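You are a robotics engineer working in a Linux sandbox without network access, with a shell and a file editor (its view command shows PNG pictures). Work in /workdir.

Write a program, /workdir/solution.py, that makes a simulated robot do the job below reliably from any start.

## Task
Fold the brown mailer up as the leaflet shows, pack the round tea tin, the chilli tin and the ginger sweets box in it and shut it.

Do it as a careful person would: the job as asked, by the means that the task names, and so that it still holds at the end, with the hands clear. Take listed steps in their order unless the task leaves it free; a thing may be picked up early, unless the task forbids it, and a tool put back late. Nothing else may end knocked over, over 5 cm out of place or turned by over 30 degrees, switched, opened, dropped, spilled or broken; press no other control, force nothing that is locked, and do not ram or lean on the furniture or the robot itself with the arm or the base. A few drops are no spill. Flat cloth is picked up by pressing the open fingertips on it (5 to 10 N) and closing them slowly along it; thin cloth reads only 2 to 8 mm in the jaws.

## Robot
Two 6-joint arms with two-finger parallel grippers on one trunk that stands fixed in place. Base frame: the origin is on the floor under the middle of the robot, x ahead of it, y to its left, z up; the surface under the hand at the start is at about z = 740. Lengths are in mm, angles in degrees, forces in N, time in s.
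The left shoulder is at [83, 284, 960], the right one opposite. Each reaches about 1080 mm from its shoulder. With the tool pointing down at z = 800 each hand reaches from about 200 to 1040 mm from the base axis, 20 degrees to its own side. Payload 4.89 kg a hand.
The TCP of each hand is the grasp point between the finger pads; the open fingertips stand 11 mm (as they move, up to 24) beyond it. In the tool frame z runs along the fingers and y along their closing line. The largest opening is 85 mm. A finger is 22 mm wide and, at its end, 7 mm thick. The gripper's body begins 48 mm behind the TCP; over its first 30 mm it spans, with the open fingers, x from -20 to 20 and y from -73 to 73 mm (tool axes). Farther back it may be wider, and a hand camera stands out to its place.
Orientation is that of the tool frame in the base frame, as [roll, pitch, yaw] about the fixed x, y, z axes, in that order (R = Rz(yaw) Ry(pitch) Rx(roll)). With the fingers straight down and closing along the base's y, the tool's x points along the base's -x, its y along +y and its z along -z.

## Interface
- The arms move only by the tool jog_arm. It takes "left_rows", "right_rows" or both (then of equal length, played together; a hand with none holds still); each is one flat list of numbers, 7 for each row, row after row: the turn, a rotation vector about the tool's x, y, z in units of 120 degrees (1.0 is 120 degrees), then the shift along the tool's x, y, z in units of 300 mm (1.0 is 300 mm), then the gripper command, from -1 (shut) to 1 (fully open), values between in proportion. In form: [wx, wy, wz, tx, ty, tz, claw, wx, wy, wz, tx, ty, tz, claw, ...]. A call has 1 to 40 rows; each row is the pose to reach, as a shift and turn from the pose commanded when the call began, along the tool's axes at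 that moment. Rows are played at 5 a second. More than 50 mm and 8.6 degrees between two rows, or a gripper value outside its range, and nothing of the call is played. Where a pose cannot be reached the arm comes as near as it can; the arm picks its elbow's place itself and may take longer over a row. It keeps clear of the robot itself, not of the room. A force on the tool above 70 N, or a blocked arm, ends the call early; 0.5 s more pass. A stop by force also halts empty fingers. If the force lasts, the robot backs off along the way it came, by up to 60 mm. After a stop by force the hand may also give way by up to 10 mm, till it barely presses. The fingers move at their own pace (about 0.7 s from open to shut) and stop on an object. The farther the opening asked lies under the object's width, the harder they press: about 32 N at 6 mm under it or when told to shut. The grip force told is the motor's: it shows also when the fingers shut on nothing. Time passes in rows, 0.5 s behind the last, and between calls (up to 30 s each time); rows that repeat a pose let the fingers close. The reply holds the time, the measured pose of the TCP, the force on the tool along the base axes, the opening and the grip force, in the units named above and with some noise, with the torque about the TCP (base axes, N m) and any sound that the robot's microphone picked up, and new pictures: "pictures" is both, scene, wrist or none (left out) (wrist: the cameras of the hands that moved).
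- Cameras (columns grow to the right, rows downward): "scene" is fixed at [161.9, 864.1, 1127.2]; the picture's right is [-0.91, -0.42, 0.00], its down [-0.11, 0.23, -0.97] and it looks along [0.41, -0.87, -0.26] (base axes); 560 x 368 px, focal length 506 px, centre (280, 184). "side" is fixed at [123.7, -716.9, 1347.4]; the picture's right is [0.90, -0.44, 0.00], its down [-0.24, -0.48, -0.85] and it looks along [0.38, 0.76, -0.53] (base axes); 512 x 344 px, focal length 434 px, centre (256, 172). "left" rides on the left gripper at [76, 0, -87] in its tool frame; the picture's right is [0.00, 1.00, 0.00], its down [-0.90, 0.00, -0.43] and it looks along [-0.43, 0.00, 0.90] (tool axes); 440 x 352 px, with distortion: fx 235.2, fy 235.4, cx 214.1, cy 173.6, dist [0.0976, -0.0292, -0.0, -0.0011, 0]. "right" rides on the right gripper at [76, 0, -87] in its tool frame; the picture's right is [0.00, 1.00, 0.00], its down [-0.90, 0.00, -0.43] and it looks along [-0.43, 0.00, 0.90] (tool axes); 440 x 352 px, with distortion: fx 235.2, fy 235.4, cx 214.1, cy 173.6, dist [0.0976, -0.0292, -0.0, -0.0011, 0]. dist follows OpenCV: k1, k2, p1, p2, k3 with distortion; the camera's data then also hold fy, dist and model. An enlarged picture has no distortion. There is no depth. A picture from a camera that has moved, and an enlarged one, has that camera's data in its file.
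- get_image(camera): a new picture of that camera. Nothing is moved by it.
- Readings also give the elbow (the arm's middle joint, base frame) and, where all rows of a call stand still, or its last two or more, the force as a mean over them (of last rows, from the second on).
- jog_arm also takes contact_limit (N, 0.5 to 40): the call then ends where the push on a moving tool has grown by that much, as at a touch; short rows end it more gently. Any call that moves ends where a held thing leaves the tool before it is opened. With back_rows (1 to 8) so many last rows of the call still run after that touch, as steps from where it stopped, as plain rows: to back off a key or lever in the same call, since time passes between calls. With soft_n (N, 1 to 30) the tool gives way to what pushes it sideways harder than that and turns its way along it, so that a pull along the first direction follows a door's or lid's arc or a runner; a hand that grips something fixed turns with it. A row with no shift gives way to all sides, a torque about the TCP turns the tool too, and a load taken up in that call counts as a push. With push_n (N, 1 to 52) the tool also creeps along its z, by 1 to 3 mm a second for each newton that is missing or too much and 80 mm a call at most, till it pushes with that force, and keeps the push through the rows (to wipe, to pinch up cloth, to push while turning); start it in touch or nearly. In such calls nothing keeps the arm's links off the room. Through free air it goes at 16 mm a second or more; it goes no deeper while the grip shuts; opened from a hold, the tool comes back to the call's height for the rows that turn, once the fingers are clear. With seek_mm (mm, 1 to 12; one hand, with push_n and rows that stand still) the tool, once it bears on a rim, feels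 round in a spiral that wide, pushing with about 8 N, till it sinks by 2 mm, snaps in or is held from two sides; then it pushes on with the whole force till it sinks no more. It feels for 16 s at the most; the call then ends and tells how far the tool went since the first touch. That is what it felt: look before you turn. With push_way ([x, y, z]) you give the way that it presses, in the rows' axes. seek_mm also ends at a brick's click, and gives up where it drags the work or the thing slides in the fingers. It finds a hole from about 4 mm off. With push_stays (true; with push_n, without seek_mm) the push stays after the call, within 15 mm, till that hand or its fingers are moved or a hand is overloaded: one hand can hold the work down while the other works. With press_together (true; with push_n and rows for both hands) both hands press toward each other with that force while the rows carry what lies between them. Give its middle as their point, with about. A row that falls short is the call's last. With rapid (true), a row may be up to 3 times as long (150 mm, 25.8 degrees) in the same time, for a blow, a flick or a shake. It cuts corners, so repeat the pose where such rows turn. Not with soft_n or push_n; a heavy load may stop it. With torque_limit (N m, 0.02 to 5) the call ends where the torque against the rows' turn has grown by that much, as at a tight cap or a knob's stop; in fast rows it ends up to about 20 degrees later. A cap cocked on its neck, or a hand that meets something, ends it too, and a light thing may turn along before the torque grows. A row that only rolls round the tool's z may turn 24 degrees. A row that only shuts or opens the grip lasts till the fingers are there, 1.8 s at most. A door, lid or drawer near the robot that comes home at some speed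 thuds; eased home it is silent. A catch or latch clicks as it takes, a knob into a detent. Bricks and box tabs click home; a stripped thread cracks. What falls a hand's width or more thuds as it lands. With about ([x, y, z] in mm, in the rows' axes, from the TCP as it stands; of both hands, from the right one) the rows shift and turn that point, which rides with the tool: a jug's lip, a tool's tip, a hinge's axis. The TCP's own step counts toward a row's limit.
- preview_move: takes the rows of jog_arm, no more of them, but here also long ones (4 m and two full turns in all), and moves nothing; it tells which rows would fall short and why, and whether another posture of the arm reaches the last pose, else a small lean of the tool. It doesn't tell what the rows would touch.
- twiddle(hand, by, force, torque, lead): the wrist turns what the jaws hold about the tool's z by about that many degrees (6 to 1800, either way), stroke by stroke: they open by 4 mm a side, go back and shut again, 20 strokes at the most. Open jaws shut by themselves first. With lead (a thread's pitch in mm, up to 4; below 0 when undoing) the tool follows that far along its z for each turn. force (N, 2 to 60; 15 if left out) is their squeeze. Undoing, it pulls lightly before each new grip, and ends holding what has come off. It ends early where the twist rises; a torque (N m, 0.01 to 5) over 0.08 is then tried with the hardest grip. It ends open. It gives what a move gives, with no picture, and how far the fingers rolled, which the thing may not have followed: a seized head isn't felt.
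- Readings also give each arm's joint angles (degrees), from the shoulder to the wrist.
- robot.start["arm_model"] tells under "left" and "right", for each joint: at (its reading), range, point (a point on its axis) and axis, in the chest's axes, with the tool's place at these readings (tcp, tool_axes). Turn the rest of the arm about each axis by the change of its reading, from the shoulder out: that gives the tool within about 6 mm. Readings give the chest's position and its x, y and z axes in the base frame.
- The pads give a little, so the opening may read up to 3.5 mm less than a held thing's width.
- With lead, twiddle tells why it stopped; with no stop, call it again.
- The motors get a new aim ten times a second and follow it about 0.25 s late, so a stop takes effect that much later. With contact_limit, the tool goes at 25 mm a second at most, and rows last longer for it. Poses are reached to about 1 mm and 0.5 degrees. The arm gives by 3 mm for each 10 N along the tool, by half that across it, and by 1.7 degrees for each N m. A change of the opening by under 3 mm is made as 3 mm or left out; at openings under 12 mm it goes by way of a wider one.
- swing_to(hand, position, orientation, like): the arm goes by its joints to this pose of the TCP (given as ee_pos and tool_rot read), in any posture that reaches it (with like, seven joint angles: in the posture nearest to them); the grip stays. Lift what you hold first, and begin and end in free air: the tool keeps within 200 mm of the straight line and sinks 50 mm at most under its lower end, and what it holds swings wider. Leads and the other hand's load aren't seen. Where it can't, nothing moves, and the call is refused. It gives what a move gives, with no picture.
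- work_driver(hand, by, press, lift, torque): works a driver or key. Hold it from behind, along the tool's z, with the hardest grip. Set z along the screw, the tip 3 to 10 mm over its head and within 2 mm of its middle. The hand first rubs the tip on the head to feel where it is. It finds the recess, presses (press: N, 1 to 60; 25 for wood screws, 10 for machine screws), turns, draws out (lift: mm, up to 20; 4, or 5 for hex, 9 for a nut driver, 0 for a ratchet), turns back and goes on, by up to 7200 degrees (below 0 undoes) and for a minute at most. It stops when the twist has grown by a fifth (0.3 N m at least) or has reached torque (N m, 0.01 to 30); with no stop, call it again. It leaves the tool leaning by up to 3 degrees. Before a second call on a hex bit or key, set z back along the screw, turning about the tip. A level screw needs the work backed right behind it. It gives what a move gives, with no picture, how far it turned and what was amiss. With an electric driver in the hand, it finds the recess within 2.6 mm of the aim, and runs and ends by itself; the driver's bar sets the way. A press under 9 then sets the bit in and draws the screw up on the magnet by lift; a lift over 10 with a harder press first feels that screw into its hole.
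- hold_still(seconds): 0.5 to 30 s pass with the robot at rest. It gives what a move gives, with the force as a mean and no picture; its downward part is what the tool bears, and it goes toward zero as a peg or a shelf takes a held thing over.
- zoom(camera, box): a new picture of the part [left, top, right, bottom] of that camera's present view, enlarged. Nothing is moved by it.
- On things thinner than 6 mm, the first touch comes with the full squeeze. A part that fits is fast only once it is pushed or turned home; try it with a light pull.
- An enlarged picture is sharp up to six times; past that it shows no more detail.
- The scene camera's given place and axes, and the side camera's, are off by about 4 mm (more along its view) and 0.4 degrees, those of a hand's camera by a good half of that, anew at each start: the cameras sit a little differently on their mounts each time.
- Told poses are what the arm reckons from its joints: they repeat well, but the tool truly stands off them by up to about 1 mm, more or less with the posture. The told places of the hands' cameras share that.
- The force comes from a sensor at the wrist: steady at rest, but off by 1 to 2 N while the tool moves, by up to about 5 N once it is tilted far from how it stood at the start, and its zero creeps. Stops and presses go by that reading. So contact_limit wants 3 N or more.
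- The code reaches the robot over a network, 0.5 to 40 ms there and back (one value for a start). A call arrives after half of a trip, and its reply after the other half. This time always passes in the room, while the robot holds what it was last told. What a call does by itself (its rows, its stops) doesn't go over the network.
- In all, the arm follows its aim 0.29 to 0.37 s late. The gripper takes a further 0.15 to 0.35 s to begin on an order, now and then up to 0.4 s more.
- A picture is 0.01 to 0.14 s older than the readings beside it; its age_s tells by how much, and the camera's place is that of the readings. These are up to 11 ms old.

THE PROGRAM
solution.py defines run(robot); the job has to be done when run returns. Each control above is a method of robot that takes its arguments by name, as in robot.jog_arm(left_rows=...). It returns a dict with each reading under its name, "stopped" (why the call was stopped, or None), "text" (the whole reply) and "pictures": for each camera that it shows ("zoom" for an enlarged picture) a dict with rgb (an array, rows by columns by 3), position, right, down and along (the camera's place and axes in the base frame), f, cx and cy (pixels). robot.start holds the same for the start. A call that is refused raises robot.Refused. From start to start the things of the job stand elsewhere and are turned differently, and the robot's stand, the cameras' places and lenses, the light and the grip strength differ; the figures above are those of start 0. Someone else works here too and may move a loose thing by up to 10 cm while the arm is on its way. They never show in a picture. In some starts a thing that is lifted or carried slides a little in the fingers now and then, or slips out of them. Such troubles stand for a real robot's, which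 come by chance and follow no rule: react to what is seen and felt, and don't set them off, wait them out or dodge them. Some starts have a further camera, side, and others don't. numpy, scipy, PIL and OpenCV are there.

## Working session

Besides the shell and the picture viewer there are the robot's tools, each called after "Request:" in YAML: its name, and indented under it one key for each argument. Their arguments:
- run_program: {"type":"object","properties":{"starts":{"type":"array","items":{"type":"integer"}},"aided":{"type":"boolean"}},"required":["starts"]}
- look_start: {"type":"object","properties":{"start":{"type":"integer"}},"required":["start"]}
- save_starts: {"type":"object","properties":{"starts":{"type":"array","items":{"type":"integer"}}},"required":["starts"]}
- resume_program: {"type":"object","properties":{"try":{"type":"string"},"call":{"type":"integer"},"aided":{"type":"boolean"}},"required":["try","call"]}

Start 0 reads:
time: 0.0
left_ee_pos: [654.9, 382.6, 1033.2]
left_tool_rot: [-180.0, 0.1, 180.0]
left_force: [0.0, 0.0, 0.0]
left_moment: [0.0, 0.0, 0.0]
left_opening: 85.3
left_finger_force: 0.1
left_joint angles: [-9.4, 13.7, 0.0, 90.7, 104.5, 90.0, -9.4]
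left_elbow: [161.0, 430.1, 1373.0]
right_ee_pos: [537.4, -161.5, 1028.4]
right_tool_rot: [180.0, 0.1, -180.0]
right_force: [0.0, 0.0, 0.0]
right_moment: [0.0, 0.0, 0.0]
right_opening: 85.3
right_finger_force: 0.1
right_joint angles: [14.2, 6.8, 0.0, 99.8, 106.7, 90.0, 14.2]
right_elbow: [106.9, -401.1, 1382.0]
chest position: [-0.1, -0.1, 960.1]
chest axes: [[1.0, 0.0, 0.0], [0.0, 1.0, 0.0], [0.0, 0.0, 1.0]]
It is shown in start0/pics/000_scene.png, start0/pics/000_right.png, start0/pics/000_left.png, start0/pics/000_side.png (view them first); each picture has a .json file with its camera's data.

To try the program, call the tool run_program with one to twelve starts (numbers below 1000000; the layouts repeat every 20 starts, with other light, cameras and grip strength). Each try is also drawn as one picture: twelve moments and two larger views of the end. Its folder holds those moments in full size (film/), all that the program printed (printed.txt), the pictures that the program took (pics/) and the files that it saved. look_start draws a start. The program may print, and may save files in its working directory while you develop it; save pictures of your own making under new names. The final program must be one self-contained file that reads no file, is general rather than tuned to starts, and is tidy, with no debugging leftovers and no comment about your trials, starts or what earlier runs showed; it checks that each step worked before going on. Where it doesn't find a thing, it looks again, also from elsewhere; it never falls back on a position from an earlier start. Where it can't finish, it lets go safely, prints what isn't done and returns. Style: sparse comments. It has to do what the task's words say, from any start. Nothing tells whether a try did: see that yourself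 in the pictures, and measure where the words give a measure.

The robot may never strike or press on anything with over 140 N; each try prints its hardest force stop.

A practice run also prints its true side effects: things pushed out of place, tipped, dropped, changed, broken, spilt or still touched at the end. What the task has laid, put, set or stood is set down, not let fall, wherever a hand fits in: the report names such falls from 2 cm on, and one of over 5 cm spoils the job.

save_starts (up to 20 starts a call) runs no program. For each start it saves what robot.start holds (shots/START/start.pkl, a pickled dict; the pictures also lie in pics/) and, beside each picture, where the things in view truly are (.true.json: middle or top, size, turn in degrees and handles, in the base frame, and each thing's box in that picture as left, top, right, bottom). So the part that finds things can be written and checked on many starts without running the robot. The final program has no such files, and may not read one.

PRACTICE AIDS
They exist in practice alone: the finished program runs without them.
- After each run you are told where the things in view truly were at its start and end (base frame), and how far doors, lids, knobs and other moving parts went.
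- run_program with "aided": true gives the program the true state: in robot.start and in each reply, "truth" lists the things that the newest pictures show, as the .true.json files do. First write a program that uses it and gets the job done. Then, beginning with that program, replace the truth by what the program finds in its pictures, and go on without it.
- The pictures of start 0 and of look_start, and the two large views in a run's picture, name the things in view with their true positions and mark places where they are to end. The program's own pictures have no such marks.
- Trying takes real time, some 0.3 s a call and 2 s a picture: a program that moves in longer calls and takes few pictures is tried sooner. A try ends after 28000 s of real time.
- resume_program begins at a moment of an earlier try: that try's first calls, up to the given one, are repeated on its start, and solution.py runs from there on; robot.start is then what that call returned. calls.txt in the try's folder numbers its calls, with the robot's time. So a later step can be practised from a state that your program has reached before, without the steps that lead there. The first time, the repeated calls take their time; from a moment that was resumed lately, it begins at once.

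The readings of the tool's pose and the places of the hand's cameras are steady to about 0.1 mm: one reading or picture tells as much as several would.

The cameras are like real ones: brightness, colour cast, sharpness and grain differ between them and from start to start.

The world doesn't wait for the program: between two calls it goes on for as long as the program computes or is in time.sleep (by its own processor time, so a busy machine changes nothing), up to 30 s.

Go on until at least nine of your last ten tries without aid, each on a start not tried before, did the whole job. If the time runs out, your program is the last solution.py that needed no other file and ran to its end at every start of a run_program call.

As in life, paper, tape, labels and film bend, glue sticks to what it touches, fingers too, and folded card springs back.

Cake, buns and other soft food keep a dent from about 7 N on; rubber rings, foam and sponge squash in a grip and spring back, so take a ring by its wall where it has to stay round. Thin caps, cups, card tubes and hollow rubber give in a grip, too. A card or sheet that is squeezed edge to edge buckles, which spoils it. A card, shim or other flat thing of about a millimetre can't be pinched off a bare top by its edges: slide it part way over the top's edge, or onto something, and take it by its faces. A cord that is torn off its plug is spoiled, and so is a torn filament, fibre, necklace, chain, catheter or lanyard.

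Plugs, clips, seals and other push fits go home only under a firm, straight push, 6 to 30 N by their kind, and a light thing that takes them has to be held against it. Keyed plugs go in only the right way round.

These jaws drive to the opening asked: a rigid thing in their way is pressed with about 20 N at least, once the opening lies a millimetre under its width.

```bash
cd /workdir; ls -laR . | head -50; cat start0/pics/*.json; nproc; free -g; python3 -V
```

```text
.:
total 16
drwxr-xr-x  4 agent agent 4096 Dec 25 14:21 .
drwxr-xr-x 22 root  root  4096 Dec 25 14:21 ..
drwxr-xr-x  2 agent agent 4096 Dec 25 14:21 pics
drwxr-xr-x  3 agent agent 4096 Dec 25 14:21 start0

./pics:
total 8
drwxr-xr-x 2 agent agent 4096 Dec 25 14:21 .
drwxr-xr-x 4 agent agent 4096 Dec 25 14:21 ..

./start0:
total 12
drwxr-xr-x 3 agent agent 4096 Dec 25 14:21 .
drwxr-xr-x 4 agent agent 4096 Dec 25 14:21 ..
drwxr-xr-x 2 agent agent 4096 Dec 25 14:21 pics

./start0/pics:
total 1044
drwxr-xr-x 2 agent agent   4096 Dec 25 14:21 .
drwxr-xr-x 3 agent agent   4096 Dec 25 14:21 ..
-rw-r--r-- 1 agent agent    270 Jan  1  1970 000_left.json
-rw-r--r-- 1 agent agent 205023 Jan  1  1970 000_left.png
-rw-r--r-- 1 agent agent    272 Jan  1  1970 000_right.json
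-rw-r--r-- 1 agent agent 213152 Jan  1  1970 000_right.png
-rw-r--r-- 1 agent agent    196 Jan  1  1970 000_scene.json
-rw-r--r-- 1 agent agent 315529 Jan  1  1970 000_scene.png
-rw-r--r-- 1 agent agent    197 Jan  1  1970 000_side.json
-rw-r--r-- 1 agent agent 297857 Jan  1  1970 000_side.png
{"position": [579.2, 382.9, 1120.7], "right": [-0.0004, 1.0, 0.0001], "down": [0.9028, 0.0003, 0.4301], "along": [0.4301, 0.0003, -0.9028], "f": 235.2, "cx": 214.1, "cy": 173.6, "fy": 235.4, "dist": [0.0976, -0.0292, -0.0, -0.0011, 0], "model": "radial", "age_s": 0.017}{"position": [462.0, -160.6, 1114.5], "right": [0.0005, 1.0, -0.0002], "down": [0.9025, -0.0005, 0.4306], "along": [0.4306, -0.0003, -0.9025], "f": 235.2, "cx": 214.1, "cy": 173.6, "fy": 235.4, "dist": [0.0976, -0.0292, -0.0, -0.0011, 0], "model": "radial", "age_s": 0.03}{"position": [161.9, 864.1, 1127.2], "right": [-0.9052, -0.4249, 0.0], "down": [-0.1099, 0.2342, -0.966], "along": [0.4105, -0.8744, -0.2587], "f": 505.5, "cx": 280.0, "cy": 184.0, "age_s": 0.091}{"position": [123.7, -716.9, 1347.4], "right": [0.8961, -0.4439, 0.0], "down": [-0.2356, -0.4756, -0.8475], "along": [0.3762, 0.7594, -0.5308], "f": 434.0, "cx": 256.0, "cy": 172.0, "age_s": 0.063}2
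               total        used        free      shared  buff/cache   available
Mem:               3           0           3           0           0           3
Swap:              0           0           0
Python 3.13.15
```

View /workdir/start0/pics/000_scene.png

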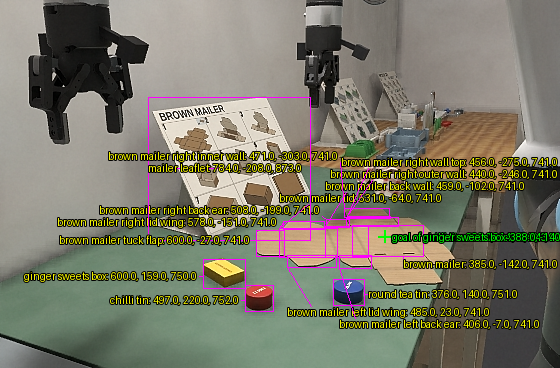

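View /workdir/start0/pics/000_right.png

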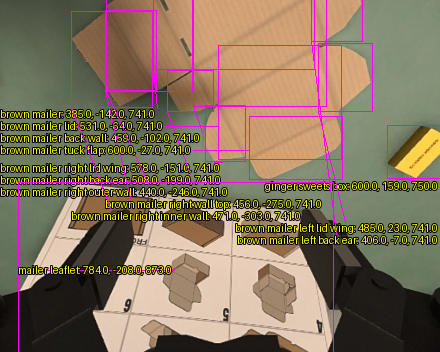

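View /workdir/start0/pics/000_left.png

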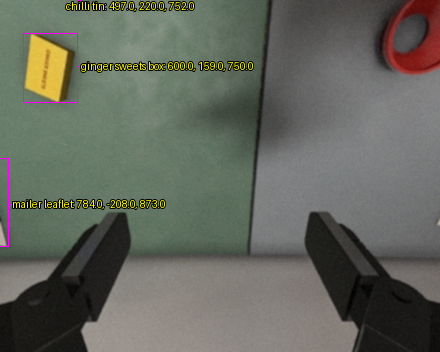

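View /workdir/start0/pics/000_side.png

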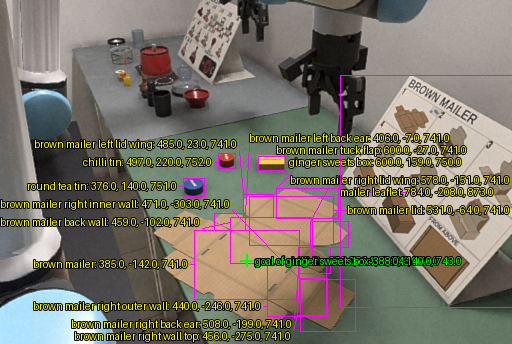

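Request:
save_starts:
  starts: [0,1,2,3,4,5,6,7,8,9,10,11,12,13,14,15,16,17,18,19]

```text
shots/0: start.pkl, pics/000_scene.true.json, pics/000_right.true.json, pics/000_left.true.json, pics/000_side.true.json
shots/1: start.pkl, pics/000_scene.true.json, pics/000_right.true.json, pics/000_left.true.json, pics/000_side.true.json
shots/2: start.pkl, pics/000_scene.true.json, pics/000_right.true.json, pics/000_left.true.json, pics/000_side.true.json
shots/3: start.pkl, pics/000_scene.true.json, pics/000_right.true.json, pics/000_left.true.json, pics/000_side.true.json
shots/4: start.pkl, pics/000_scene.true.json, pics/000_right.true.json, pics/000_left.true.json, pics/000_side.true.json
shots/5: start.pkl, pics/000_scene.true.json, pics/000_right.true.json, pics/000_left.true.json, pics/000_side.true.json
shots/6: start.pkl, pics/000_scene.true.json, pics/000_right.true.json, pics/000_left.true.json, pics/000_side.true.json
shots/7: start.pkl, pics/000_scene.true.json, pics/000_right.true.json, pics/000_left.true.json, pics/000_side.true.json
shots/8: start.pkl, pics/000_scene.true.json, pics/000_right.true.json, pics/000_left.true.json, pics/000_side.true.json
shots/9: start.pkl, pics/000_scene.true.json, pics/000_right.true.json, pics/000_left.true.json, pics/000_side.true.json
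shots/10: start.pkl, pics/000_scene.true.json, pics/000_right.true.json, pics/000_left.true.json, pics/000_side.true.json
shots/11: start.pkl, pics/000_scene.true.json, pics/000_right.true.json, pics/000_left.true.json, pics/000_side.true.json
shots/12: start.pkl, pics/000_scene.true.json, pics/000_right.true.json, pics/000_left.true.json, pics/000_side.true.json
shots/13: start.pkl, pics/000_scene.true.json, pics/000_right.true.json, pics/000_left.true.json, pics/000_side.true.json
shots/14: start.pkl, pics/000_scene.true.json, pics/000_right.true.json, pics/000_left.true.json, pics/000_side.true.json
shots/15: start.pkl, pics/000_scene.true.json, pics/000_right.true.json, pics/000_left.true.json, pics/000_side.true.json
shots/16: start.pkl, pics/000_scene.true.json, pics/000_right.true.json, pics/000_left.true.json, pics/000_side.true.json
shots/17: start.pkl, pics/000_scene.true.json, pics/000_right.true.json, pics/000_left.true.json, pics/000_side.true.json
shots/18: start.pkl, pics/000_scene.true.json, pics/000_right.true.json, pics/000_left.true.json, pics/000_side.true.json
shots/19: start.pkl, pics/000_scene.true.json, pics/000_right.true.json, pics/000_left.true.json, pics/000_side.true.json
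```

```bash
cd /workdir; ls shots/0/pics; cat shots/0/pics/000_scene.true.json; echo; python3 -c "
import pickle
d=pickle.load(open('shots/0/start.pkl','rb'))
for k,v in d.items():
    if k=='pictures':
        for c,p in v.items(): print(c,{a:(b if a!='rgb' else b.shape) for a,b in p.items()})
    else: print(k,repr(v))
"; pip list 2>/dev/null
```

```text
000_left.json
000_left.png
000_left.true.json
000_right.json
000_right.png
000_right.true.json
000_scene.json
000_scene.png
000_scene.true.json
000_side.json
000_side.png
000_side.true.json
{"time_s": 0.0, "things": [{"name": "brown mailer", "centre": [385.0, -142.0, 741.0], "size": [176.0, 108.0, 3.0], "yaw": -62.0, "tilt": 0, "foot_top_z": [740.0, 743.0], "box": [352, 225, 423, 256]}, {"name": "round tea tin", "centre": [376.0, 140.0, 751.0], "size": [49.0, 49.0, 22.0], "yaw": -87.0, "tilt": 0, "foot_top_z": [740.0, 762.0], "box": [333, 279, 364, 305]}, {"name": "brown mailer inside", "top": [388.0, -140.0, 743.0], "size": [132.0, 81.0], "yaw": -62.0}, {"name": "chilli tin", "centre": [497.0, 220.0, 752.0], "size": [43.0, 43.0, 24.0], "yaw": 73.0, "tilt": 0, "foot_top_z": [740.0, 764.0], "box": [245, 285, 273, 311]}, {"name": "ginger sweets box", "centre": [600.0, 159.0, 750.0], "size": [70.0, 42.0, 20.0], "yaw": -26.0, "tilt": 0, "foot_top_z": [740.0, 760.0], "box": [203, 259, 245, 288]}, {"name": "brown mailer right lid wing", "centre": [578.0, -151.0, 741.0], "handles": [[597.0, -163.0, 741.0]], "moves": "turns", "axis": [-0.88, -0.47, 0.0], "pivot": [566.0, -133.0, 741.0], "now": 0.0, "shut_open": [90.0, 0.0], "box": [283, 221, 324, 229]}, {"name": "brown mailer right back ear", "centre": [508.0, -199.0, 741.0], "handles": [[514.0, -217.0, 741.0]], "moves": "turns", "axis": [-0.88, -0.47, 0.0], "pivot": [499.0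, -177.0, 741.0], "now": 0.0, "shut_open": [90.0, 0.0], "box": [326, 219, 349, 227]}, {"name": "brown mailer lid", "centre": [531.0, -64.0, 741.0], "moves": "turns", "axis": [0.47, -0.88, 0.0], "pivot": [485.0, -88.0, 741.0], "now": -0.0, "shut_open": [90.0, 0.0], "box": [279, 228, 337, 257]}, {"name": "brown mailer back wall", "centre": [459.0, -102.0, 741.0], "moves": "turns", "axis": [0.47, -0.88, 0.0], "pivot": [433.0, -116.0, 741.0], "now": -0.0, "shut_open": [90.0, 0.0], "box": [325, 226, 368, 257]}, {"name": "brown mailer right outer wall", "centre": [440.0, -246.0, 741.0], "moves": "turns", "axis": [-0.88, -0.47, 0.0], "pivot": [426.0, -219.0, 741.0], "now": -0.0, "shut_open": [90.0, 0.0], "box": [346, 217, 398, 226]}, {"name": "brown mailer right wall top", "centre": [456.0, -275.0, 741.0], "moves": "turns", "axis": [-0.88, -0.47, 0.0], "pivot": [454.0, -272.0, 741.0], "now": 0.0, "shut_open": [90.0, 0.0], "box": [347, 216, 390, 218]}, {"name": "mailer leaflet", "centre": [784.0, -208.0, 873.0], "size": [420.0, 193.0, 265.0], "yaw": -99.0, "tilt": 0, "foot_top_z": [740.0, 1005.0], "box": [148, 97, 310, 240]}, {"name": "brown mailer tuck flap", "centre": [600.0, -27.0, 741.0], "handles": [[616.0, -19.0, 741.0]], "moves": "turns", "axis": [0.47, -0.88, 0.0], "pivot": [577.0, -39.0, 741.0], "now": -0.0, "shut_open": [90.0, 0.0], "box": [256, 230, 284, 256]}, {"name": "brown mailer right inner wall", "centre": [471.0, -303.0, 741.0], "handles": [[481.0, -322.0, 741.0]], "moves": "turns", "axis": [-0.88, -0.47, 0.0], "pivot": [457.0, -278.0, 741.0], "now": 0.0, "shut_open": [90.0, 0.0], "box": [344, 208, 389, 217]}, {"name": "brown mailer left lid wing", "centre": [485.0, 23.0, 741.0], "handles": [[485.0, 47.0, 741.0]], "moves": "turns", "axis": [0.88, 0.47, 0.0], "pivot":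 [493.0, 3.0, 741.0], "now": 0.0, "shut_open": [90.0, 0.0], "box": [287, 255, 336, 267]}, {"name": "brown mailer left back ear", "centre": [406.0, -7.0, 741.0], "handles": [[394.0, 7.0, 741.0]], "moves": "turns", "axis": [0.88, 0.47, 0.0], "pivot": [419.0, -27.0, 741.0], "now": 0.0, "shut_open": [90.0, 0.0], "box": [339, 255, 371, 268]}]}
stopped None
text 'time: 0.0\nleft_ee_pos: [654.9, 382.6, 1033.2]\nleft_tool_rot: [-180.0, 0.1, 180.0]\nleft_force: [0.0, 0.0, 0.0]\nleft_moment: [0.0, 0.0, 0.0]\nleft_opening: 85.3\nleft_finger_force: 0.1\nleft_joint angles: [-9.4, 13.7, 0.0, 90.7, 104.5, 90.0, -9.4]\nleft_elbow: [161.0, 430.1, 1373.0]\nright_ee_pos: [537.4, -161.5, 1028.4]\nright_tool_rot: [180.0, 0.1, -180.0]\nright_force: [0.0, 0.0, 0.0]\nright_moment: [0.0, 0.0, 0.0]\nright_opening: 85.3\nright_finger_force: 0.1\nright_joint angles: [14.2, 6.8, 0.0, 99.8, 106.7, 90.0, 14.2]\nright_elbow: [106.9, -401.1, 1382.0]\nchest position: [-0.1, -0.1, 960.1]\nchest axes: [[1.0, 0.0, 0.0], [0.0, 1.0, 0.0], [0.0, 0.0, 1.0]]'
time 0.0
left_ee_pos [654.9, 382.6, 1033.2]
left_tool_rot [-180.0, 0.1, 180.0]
left_force [0.0, 0.0, 0.0]
left_moment [0.0, 0.0, 0.0]
left_opening 85.3
left_finger_force 0.1
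left_joint angles [-9.4, 13.7, 0.0, 90.7, 104.5, 90.0, -9.4]
left_elbow [161.0, 430.1, 1373.0]
right_ee_pos [537.4, -161.5, 1028.4]
right_tool_rot [180.0, 0.1, -180.0]
right_force [0.0, 0.0, 0.0]
right_moment [0.0, 0.0, 0.0]
right_opening 85.3
right_finger_force 0.1
right_joint angles [14.2, 6.8, 0.0, 99.8, 106.7, 90.0, 14.2]
right_elbow [106.9, -401.1, 1382.0]
chest position [-0.1, -0.1, 960.1]
chest axes [[1.0, 0.0, 0.0], [0.0, 1.0, 0.0], [0.0, 0.0, 1.0]]
scene {'position': array([ 161.9,  864.1, 1127.2]), 'right': array([-0.9052, -0.4249,  0.    ]), 'down': array([-0.1099,  0.2342, -0.966 ]), 'along': array([ 0.4105, -0.8744, -0.2587]), 'f': 505.5, 'cx': 280.0, 'cy': 184.0, 'age_s': 0.091, 'rgb': (368, 560, 3)}
right {'position': array([ 462. , -160.6, 1114.5]), 'right': array([ 5.e-04,  1.e+00, -2.e-04]), 'down': array([ 9.025e-01, -5.000e-04,  4.306e-01]), 'along': array([ 4.306e-01, -3.000e-04, -9.025e-01]), 'f': 235.2, 'cx': 214.1, 'cy': 173.6, 'fy': 235.4, 'dist': array([ 0.0976, -0.0292, -0.    , -0.0011,  0.    ]), 'model': 'radial', 'age_s': 0.03, 'rgb': (352, 440, 3)}
left {'position': array([ 579.2,  382.9, 1120.7]), 'right': array([-4.e-04,  1.e+00,  1.e-04]), 'down': array([9.028e-01, 3.000e-04, 4.301e-01]), 'along': array([ 4.301e-01,  3.000e-04, -9.028e-01]), 'f': 235.2, 'cx': 214.1, 'cy': 173.6, 'fy': 235.4, 'dist': array([ 0.0976, -0.0292, -0.    , -0.0011,  0.    ]), 'model': 'radial', 'age_s': 0.017, 'rgb': (352, 440, 3)}
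side {'position': array([ 123.7, -716.9, 1347.4]), 'right': array([ 0.8961, -0.4439,  0.    ]), 'down': array([-0.2356, -0.4756, -0.8475]), 'along': array([ 0.3762,  0.7594, -0.5308]), 'f': 434.0, 'cx': 256.0, 'cy': 172.0, 'age_s': 0.063, 'rgb': (344, 512, 3)}
arm_model {'left': {'at': [-9.4, 13.75, 0.0, 90.69, 104.51, 89.99, -9.37], 'range': [[-170.0, 170.0], [-95.0, 112.0], [0.0, 0.0], [2.0, 164.0], [-66.0, 273.0], [-170.0, 170.0], [-175.0, 175.0]], 'point': [[60.0, 420.0, 0.0], [82.6, 283.9, 0.0], [82.6, 283.9, 0.0], [160.8, 429.6, 412.8], [535.3, 491.6, 315.1], [556.1, 366.3, 315.1], [654.8, 382.7, 215.2]], 'axis': [[0.0, 0.0, -1.0], [-0.1634, 0.9866, 0.0], [0.0, 0.0, 0.0], [-0.1634, 0.9866, 0.0], [0.1634, -0.9866, 0.0], [0.9866, 0.1634, 0.0012], [-0.0012, -0.0001, 1.0]], 'slides': [False, False, False, False, False, False, False], 'tcp': [655.0, 382.7, 73.1], 'tool_axes': [[-1.0, -0.0005, -0.0012], [-0.0005, 1.0, 0.0001], [0.0012, 0.0001, -1.0]]}, 'right': {'at': [14.16, 6.76, 0.0, 99.83, 106.69, 90.03, 14.19], 'range': [[-170.0, 170.0], [-95.0, 112.0], [0.0, 0.0], [2.0, 164.0], [-66.0, 273.0], [-170.0, 170.0], [-175.0, 175.0]], 'point': [[60.0, -420.0, 0.0], [26.2, -286.2, 0.0], [26.2, -286.2, 0.0], [106.8, -401.0, 422.0], [471.0, -309.1, 310.1], [440.0, -185.9, 310.1], [537.1, -161.5, 210.3]], 'axis': [[0.0, 0.0, 1.0], [-0.2446, 0.9696, 0.0], [0.0, 0.0, 0.0], [-0.2446, 0.9696, 0.0], [0.2446, -0.9696, 0.0], [-0.9696, -0.2446, -0.0017], [0.0018, -0.0001, -1.0]], 'slides': [False, False, False, False, False, False, False], 'tcp': [537.4, -161.5, 68.3], 'tool_axes': [[-1.0, 0.0004, -0.0018], [0.0004, 1.0, -0.0001], [0.0018, -0.0001, -1.0]]}}
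```

```bash
cd /workdir; mkdir -p v; python3 -c "
from PIL import Image
for nm,rg in (('a',range(0,9)),('b',range(9,20))):
    W=Image.new('RGB',(560*3,368*4))
    for i,s in enumerate(rg):
        W.paste(Image.open(f'shots/{s}/pics/000_scene.png'),((i%3)*560,(i//3)*368))
    W.save(f'v/scene_{nm}.png')
"
```

```text
(no output)
```

View /workdir/v/scene_a.png

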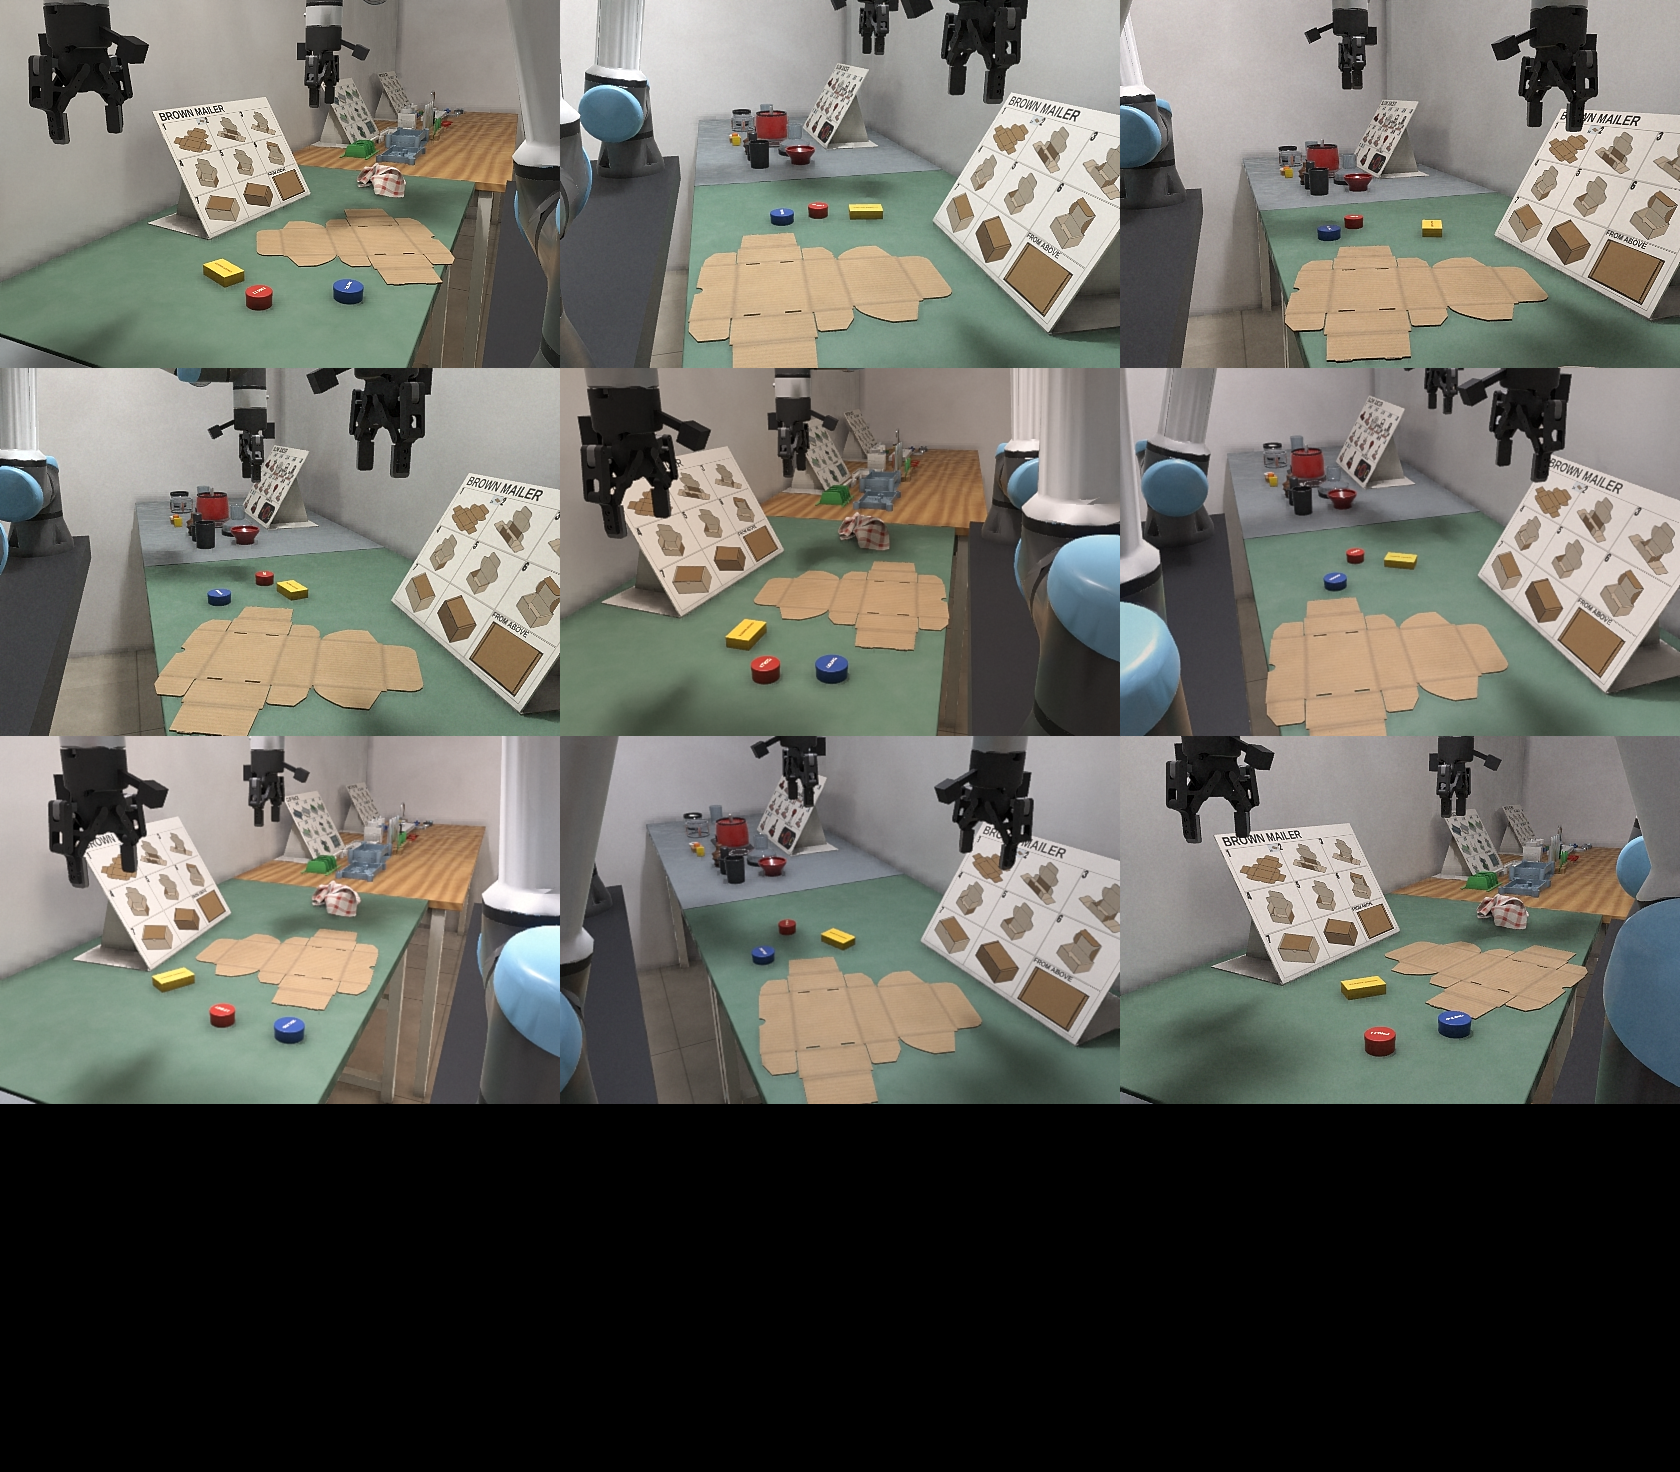

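```bash
cd /workdir; cat > tab.py <<'E'
import json,glob,pickle,numpy as np
for s in range(20):
    T={}
    for f in glob.glob(f'shots/{s}/pics/*.true.json'):
        for t in json.load(open(f))['things']: T[t['name']]=t
    d=pickle.load(open(f'shots/{s}/start.pkl','rb'))
    print(s,[k for k in d if k in('scene','side')] if 'scene' in d else list(d['pictures']), d['left_ee_pos'],d['right_ee_pos'],d['chest position'])
    for n in ['brown mailer','round tea tin','chilli tin','ginger sweets box','mailer leaflet']:
        t=T.get(n)
        if t: print('    ',n,t['centre'],t['size'],t['yaw'])
    print('    ',[n for n in T if 'mailer' not in n])
T={}
s=1
for f in glob.glob(f'shots/{s}/pics/*.true.json'):
    for t in json.load(open(f))['things']: T[t['name']]=t
m=T['brown mailer'];a=np.radians(m['yaw']);R=np.array([[np.cos(a),-np.sin(a),0],[np.sin(a),np.cos(a),0],[0,0,1]])
for n,t in T.items():
    if 'pivot' in t:
        l=lambda p:np.round(R.T@(np.array(p)-m['centre']),1)
        print(n,l(t['centre']),'piv',l(t['pivot']),'ax',np.round(R.T@t['axis'],2),[l(h) for h in t.get('handles',[])],t['shut_open'])
E
python3 tab.py
```

```text
0 ['scene', 'right', 'left', 'side'] [654.9, 382.6, 1033.2] [537.4, -161.5, 1028.4] [-0.1, -0.1, 960.1]
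     brown mailer [385.0, -142.0, 741.0] [176.0, 108.0, 3.0] -62.0
     round tea tin [376.0, 140.0, 751.0] [49.0, 49.0, 22.0] -87.0
     chilli tin [497.0, 220.0, 752.0] [43.0, 43.0, 24.0] 73.0
     ginger sweets box [600.0, 159.0, 750.0] [70.0, 42.0, 20.0] -26.0
     mailer leaflet [784.0, -208.0, 873.0] [420.0, 193.0, 265.0] -99.0
     ['round tea tin', 'chilli tin', 'ginger sweets box']
1 ['scene', 'right', 'left', 'side'] [622.8, 288.9, 1082.2] [570.6, -278.6, 1047.9] [-0.0, -0.1, 959.9]
     brown mailer [326.0, -143.0, 741.0] [176.0, 108.0, 3.0] -96.0
     round tea tin [383.0, 135.0, 751.0] [49.0, 49.0, 22.0] 86.0
     chilli tin [463.0, 154.0, 752.0] [43.0, 43.0, 24.0] 150.0
     ginger sweets box [562.0, 127.0, 750.0] [70.0, 42.0, 20.0] -12.0
     mailer leaflet [766.0, -160.0, 873.0] [420.0, 193.0, 265.0] -94.0
     ['round tea tin', 'chilli tin', 'ginger sweets box']
2 ['scene', 'right', 'left', 'side'] [493.5, 265.2, 1058.1] [667.9, -208.5, 1000.3] [0.1, 0.2, 960.2]
     brown mailer [420.0, -97.0, 741.0] [176.0, 108.0, 3.0] -105.0
     round tea tin [421.0, 197.0, 751.0] [49.0, 49.0, 22.0] -92.0
     chilli tin [491.0, 265.0, 752.0] [43.0, 43.0, 24.0] 1.0
     ginger sweets box [639.0, 160.0, 750.0] [70.0, 42.0, 20.0] -112.0
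     mailer leaflet [843.0, -125.0, 873.0] [420.0, 193.0, 265.0] -91.0
     ['round tea tin', 'chilli tin', 'ginger sweets box']
3 ['scene', 'right', 'left', 'side'] [552.3, 246.5, 982.9] [582.2, -327.5, 1053.4] [0.2, -0.2, 959.9]
     brown mailer [439.0, -174.0, 741.0] [176.0, 108.0, 3.0] -116.0
     round tea tin [442.0, 84.0, 751.0] [49.0, 49.0, 22.0] -79.0
     chilli tin [564.0, 177.0, 752.0] [43.0, 43.0, 24.0] -100.0
     ginger sweets box [602.0, 87.0, 750.0] [70.0, 42.0, 20.0] 100.0
     mailer leaflet [856.0, -240.0, 873.0] [420.0, 193.0, 265.0] -96.0
     ['round tea tin', 'chilli tin', 'ginger sweets box']
4 ['scene', 'right', 'left', 'side'] [567.4, 307.9, 1001.1] [552.1, -234.0, 976.6] [0.1, -0.0, 960.1]
     brown mailer [317.0, -120.0, 741.0] [176.0, 108.0, 3.0] -84.0
     round tea tin [361.0, 188.0, 751.0] [49.0, 49.0, 22.0] -100.0
     chilli tin [456.0, 214.0, 752.0] [43.0, 43.0, 24.0] 76.0
     ginger sweets box [530.0, 113.0, 750.0] [70.0, 42.0, 20.0] 87.0
     mailer leaflet [750.0, -154.0, 873.0] [420.0, 193.0, 265.0] -97.0
     ['round tea tin', 'chilli tin', 'ginger sweets box']
5 ['scene', 'right', 'left', 'side'] [687.2, 363.7, 1073.7] [559.8, -202.7, 1069.7] [-0.2, -0.2, 960.1]
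     brown mailer [312.0, -111.0, 741.0] [176.0, 108.0, 3.0] -99.0
     round tea tin [367.0, 157.0, 751.0] [49.0, 49.0, 22.0] -146.0
     chilli tin [442.0, 271.0, 752.0] [43.0, 43.0, 24.0] -152.0
     ginger sweets box [536.0, 215.0, 750.0] [70.0, 42.0, 20.0] -32.0
     mailer leaflet [767.0, -115.0, 873.0] [420.0, 193.0, 265.0] -91.0
     ['round tea tin', 'chilli tin', 'ginger sweets box']
6 ['scene', 'right', 'left', 'side'] [590.1, 334.1, 1023.0] [617.4, -230.9, 1027.4] [0.1, -0.2, 960.0]
     brown mailer [445.0, -132.0, 741.0] [176.0, 108.0, 3.0] -83.0
     round tea tin [396.0, 175.0, 751.0] [49.0, 49.0, 22.0] -105.0
     chilli tin [515.0, 177.0, 752.0] [43.0, 43.0, 24.0] 173.0
     ginger sweets box [673.0, 88.0, 750.0] [70.0, 42.0, 20.0] -119.0
     mailer leaflet [865.0, -141.0, 873.0] [420.0, 193.0, 265.0] -85.0
     ['round tea tin', 'chilli tin', 'ginger sweets box']
7 ['scene', 'right', 'left', 'side'] [537.7, 158.4, 1064.7] [683.3, -254.7, 1036.6] [-0.2, -0.1, 959.9]
     brown mailer [452.0, -156.0, 741.0] [176.0, 108.0, 3.0] -106.0
     round tea tin [415.0, 90.0, 751.0] [49.0, 49.0, 22.0] 94.0
     chilli tin [509.0, 202.0, 752.0] [43.0, 43.0, 24.0] -108.0
     ginger sweets box [595.0, 95.0, 750.0] [70.0, 42.0, 20.0] -68.0
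     mailer leaflet [873.0, -189.0, 873.0] [420.0, 193.0, 265.0] -88.0
     ['round tea tin', 'chilli tin', 'ginger sweets box']
8 ['scene', 'right', 'left', 'side'] [652.5, 150.1, 1027.3] [489.8, -362.5, 1042.3] [0.1, -0.1, 960.0]
     brown mailer [316.0, -231.0, 741.0] [176.0, 108.0, 3.0] -103.0
     round tea tin [334.0, 36.0, 751.0] [49.0, 49.0, 22.0] -126.0
     chilli tin [407.0, 133.0, 752.0] [43.0, 43.0, 24.0] 17.0
     ginger sweets box [527.0, -31.0, 750.0] [70.0, 42.0, 20.0] 49.0
     mailer leaflet [753.0, -210.0, 873.0] [420.0, 193.0, 265.0] -94.0
     ['round tea tin', 'chilli tin', 'ginger sweets box']
9 ['scene', 'right', 'left', 'side'] [571.8, 164.2, 1053.6] [620.8, -359.2, 1039.9] [-0.0, 0.1, 959.9]
     brown mailer [324.0, -206.0, 741.0] [176.0, 108.0, 3.0] -78.0
     round tea tin [362.0, 62.0, 751.0] [49.0, 49.0, 22.0] -90.0
     chilli tin [416.0, 199.0, 752.0] [43.0, 43.0, 24.0] -84.0
     ginger sweets box [482.0, 82.0, 750.0] [70.0, 42.0, 20.0] 7.0
     mailer leaflet [755.0, -182.0, 873.0] [420.0, 193.0, 265.0] -86.0
     ['round tea tin', 'chilli tin', 'ginger sweets box', 'tea towel']
10 ['scene', 'right', 'left', 'side'] [553.7, 275.3, 1012.7] [663.8, -323.9, 1052.5] [-0.1, 0.1, 960.0]
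     brown mailer [319.0, -157.0, 741.0] [176.0, 108.0, 3.0] -82.0
     round tea tin [325.0, 192.0, 751.0] [49.0, 49.0, 22.0] -173.0
     chilli tin [411.0, 164.0, 752.0] [43.0, 43.0, 24.0] -22.0
     ginger sweets box [530.0, 64.0, 750.0] [70.0, 42.0, 20.0] 86.0
     mailer leaflet [757.0, -123.0, 873.0] [420.0, 193.0, 265.0] -95.0
     ['round tea tin', 'chilli tin', 'ginger sweets box', 'feed hopper', 'tea towel']
11 ['scene', 'right', 'left', 'side'] [609.1, 162.8, 1016.5] [681.8, -366.2, 1030.2] [-0.1, -0.0, 960.0]
     brown mailer [483.0, -194.0, 741.0] [176.0, 108.0, 3.0] -64.0
     round tea tin [479.0, 43.0, 751.0] [49.0, 49.0, 22.0] -56.0
     chilli tin [608.0, 106.0, 752.0] [43.0, 43.0, 24.0] -32.0
     ginger sweets box [723.0, 47.0, 750.0] [70.0, 42.0, 20.0] 6.0
     mailer leaflet [904.0, -240.0, 873.0] [420.0, 193.0, 265.0] -97.0
     ['round tea tin', 'chilli tin', 'ginger sweets box']
12 ['scene', 'right', 'left', 'side'] [600.0, -1.4, 994.1] [524.0, -382.4, 1020.4] [0.0, 0.1, 959.9]
     brown mailer [403.0, -298.0, 741.0] [176.0, 108.0, 3.0] -102.0
     round tea tin [422.0, 50.0, 751.0] [49.0, 49.0, 22.0] -44.0
     chilli tin [530.0, 24.0, 752.0] [43.0, 43.0, 24.0] 159.0
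     ginger sweets box [623.0, -64.0, 750.0] [70.0, 42.0, 20.0] 116.0
     ['round tea tin', 'chilli tin', 'ginger sweets box']
13 ['scene', 'right', 'left', 'side'] [623.1, 199.9, 1022.7] [680.2, -377.9, 1003.6] [-0.0, -0.0, 960.1]
     brown mailer [376.0, -200.0, 741.0] [176.0, 108.0, 3.0] -89.0
     round tea tin [404.0, 88.0, 751.0] [49.0, 49.0, 22.0] -116.0
     chilli tin [437.0, 187.0, 752.0] [43.0, 43.0, 24.0] -86.0
     ginger sweets box [561.0, 76.0, 750.0] [70.0, 42.0, 20.0] 78.0
     mailer leaflet [835.0, -177.0, 873.0] [420.0, 193.0, 265.0] -91.0
     ['round tea tin', 'chilli tin', 'ginger sweets box', 'tea towel']
14 ['scene', 'right', 'left', 'side'] [560.0, 19.1, 1066.2] [576.2, -401.3, 1047.9] [-0.0, 0.1, 959.9]
     brown mailer [385.0, -303.0, 741.0] [176.0, 108.0, 3.0] -76.0
     round tea tin [401.0, -33.0, 751.0] [49.0, 49.0, 22.0] -84.0
     chilli tin [486.0, 104.0, 752.0] [43.0, 43.0, 24.0] -35.0
     ginger sweets box [550.0, 13.0, 750.0] [70.0, 42.0, 20.0] -147.0
     mailer leaflet [798.0, -389.0, 873.0] [420.0, 193.0, 265.0] -98.0
     ['round tea tin', 'chilli tin', 'ginger sweets box']
15 ['scene', 'right', 'left', 'side'] [543.9, 136.1, 993.0] [604.2, -451.1, 1059.2] [-0.1, 0.1, 960.0]
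     brown mailer [317.0, -225.0, 741.0] [176.0, 108.0, 3.0] -82.0
     round tea tin [337.0, 92.0, 751.0] [49.0, 49.0, 22.0] -54.0
     chilli tin [462.0, 132.0, 752.0] [43.0, 43.0, 24.0] 132.0
     ginger sweets box [520.0, 28.0, 750.0] [70.0, 42.0, 20.0] -44.0
     mailer leaflet [736.0, -210.0, 873.0] [420.0, 193.0, 265.0] -80.0
     ['round tea tin', 'chilli tin', 'ginger sweets box', 'tea towel']
16 ['scene', 'right', 'left', 'side'] [655.9, 2.5, 978.2] [518.7, -436.0, 1064.6] [-0.1, -0.0, 959.8]
     brown mailer [359.0, -289.0, 741.0] [176.0, 108.0, 3.0] -71.0
     round tea tin [299.0, -29.0, 751.0] [49.0, 49.0, 22.0] 169.0
     chilli tin [398.0, 8.0, 752.0] [43.0, 43.0, 24.0] -73.0
     ginger sweets box [502.0, -30.0, 750.0] [70.0, 42.0, 20.0] 119.0
     mailer leaflet [750.0, -261.0, 873.0] [420.0, 193.0, 265.0] -96.0
     ['round tea tin', 'chilli tin', 'ginger sweets box']
17 ['scene', 'right', 'left', 'side'] [544.7, 132.6, 1072.6] [573.1, -357.9, 1016.0] [-0.1, 0.1, 960.1]
     brown mailer [456.0, -196.0, 741.0] [176.0, 108.0, 3.0] -85.0
     round tea tin [409.0, 78.0, 751.0] [49.0, 49.0, 22.0] 160.0
     chilli tin [546.0, 160.0, 752.0] [43.0, 43.0, 24.0] -80.0
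     ginger sweets box [585.0, 35.0, 750.0] [70.0, 42.0, 20.0] -95.0
     mailer leaflet [878.0, -271.0, 873.0] [420.0, 193.0, 265.0] -88.0
     ['round tea tin', 'chilli tin', 'ginger sweets box']
18 ['scene', 'right', 'left', 'side'] [590.5, 252.6, 1055.4] [558.7, -274.1, 990.5] [-0.1, 0.1, 960.0]
     brown mailer [460.0, -147.0, 741.0] [176.0, 108.0, 3.0] -88.0
     round tea tin [468.0, 153.0, 751.0] [49.0, 49.0, 22.0] 128.0
     chilli tin [572.0, 208.0, 752.0] [43.0, 43.0, 24.0] 128.0
     ginger sweets box [619.0, 106.0, 750.0] [70.0, 42.0, 20.0] -68.0
     mailer leaflet [864.0, -226.0, 873.0] [420.0, 193.0, 265.0] -85.0
     ['round tea tin', 'chilli tin', 'ginger sweets box']
19 ['scene', 'right', 'left', 'side'] [559.8, 27.9, 1071.1] [601.8, -426.0, 1063.1] [0.1, -0.0, 959.9]
     brown mailer [339.0, -267.0, 741.0] [176.0, 108.0, 3.0] -75.0
     round tea tin [296.0, 37.0, 751.0] [49.0, 49.0, 22.0] 139.0
     chilli tin [455.0, 96.0, 752.0] [43.0, 43.0, 24.0] 44.0
     ginger sweets box [542.0, 66.0, 750.0] [70.0, 42.0, 20.0] -52.0
     mailer leaflet [736.0, -299.0, 873.0] [420.0, 193.0, 265.0] -103.0
     ['round tea tin', 'chilli tin', 'ginger sweets box']
brown mailer right lid wing [ 98.1 167.2   0. ] piv [ 76.2 164.9   0. ] ax [ 0.01 -1.    0.  ] [array([118. , 178.3,   0. ])] [90.0, 0.0]
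brown mailer tuck flap [ -1.4 243.2   0. ] piv [ -1.7 217.    0. ] ax [1.   0.01 0.  ] [array([ -1.3, 261.3,   0. ])] [90.0, 0.0]
brown mailer lid [ -1.3 165.8   0. ] piv [ -0.8 112.5   0. ] ax [1.   0.01 0.  ] [] [90.0, 0.0]
brown mailer right back ear [107.9  82.7   0. ] piv [84.5 85.3  0. ] ax [ 0.01 -1.    0.  ] [array([126.4,  79.6,   0. ])] [90.0, 0.0]
brown mailer back wall [-0.7 83.4  0. ] piv [ 0.3 54.3  0. ] ax [1.   0.01 0.  ] [] [90.0, 0.0]
brown mailer left lid wing [-99.8 165.5   0. ] piv [-77.4 162.8   0. ] ax [-0.01  1.    0.  ] [array([-120. ,  175.4,    0. ])] [90.0, 0.0]
brown mailer right outer wall [118.5   1.4   0. ] piv [88.5  0.2  0. ] ax [ 0.01 -1.    0.  ] [] [90.0, 0.0]
brown mailer right wall top [151.7   0.9   0. ] piv [147.7   1.4   0. ] ax [ 0.01 -1.    0.  ] [] [90.0, 0.0]
brown mailer right inner wall [183.9   1.2   0. ] piv [154.7   1.2   0. ] ax [ 0.01 -1.    0.  ] [array([205. ,   1.4,   0. ])] [90.0, 0.0]
brown mailer left back ear [-109.1   81.     0. ] piv [-85.2  83.6   0. ] ax [-0.01  1.    0.  ] [array([-126.8,   77.2,    0. ])] [90.0, 0.0]
```

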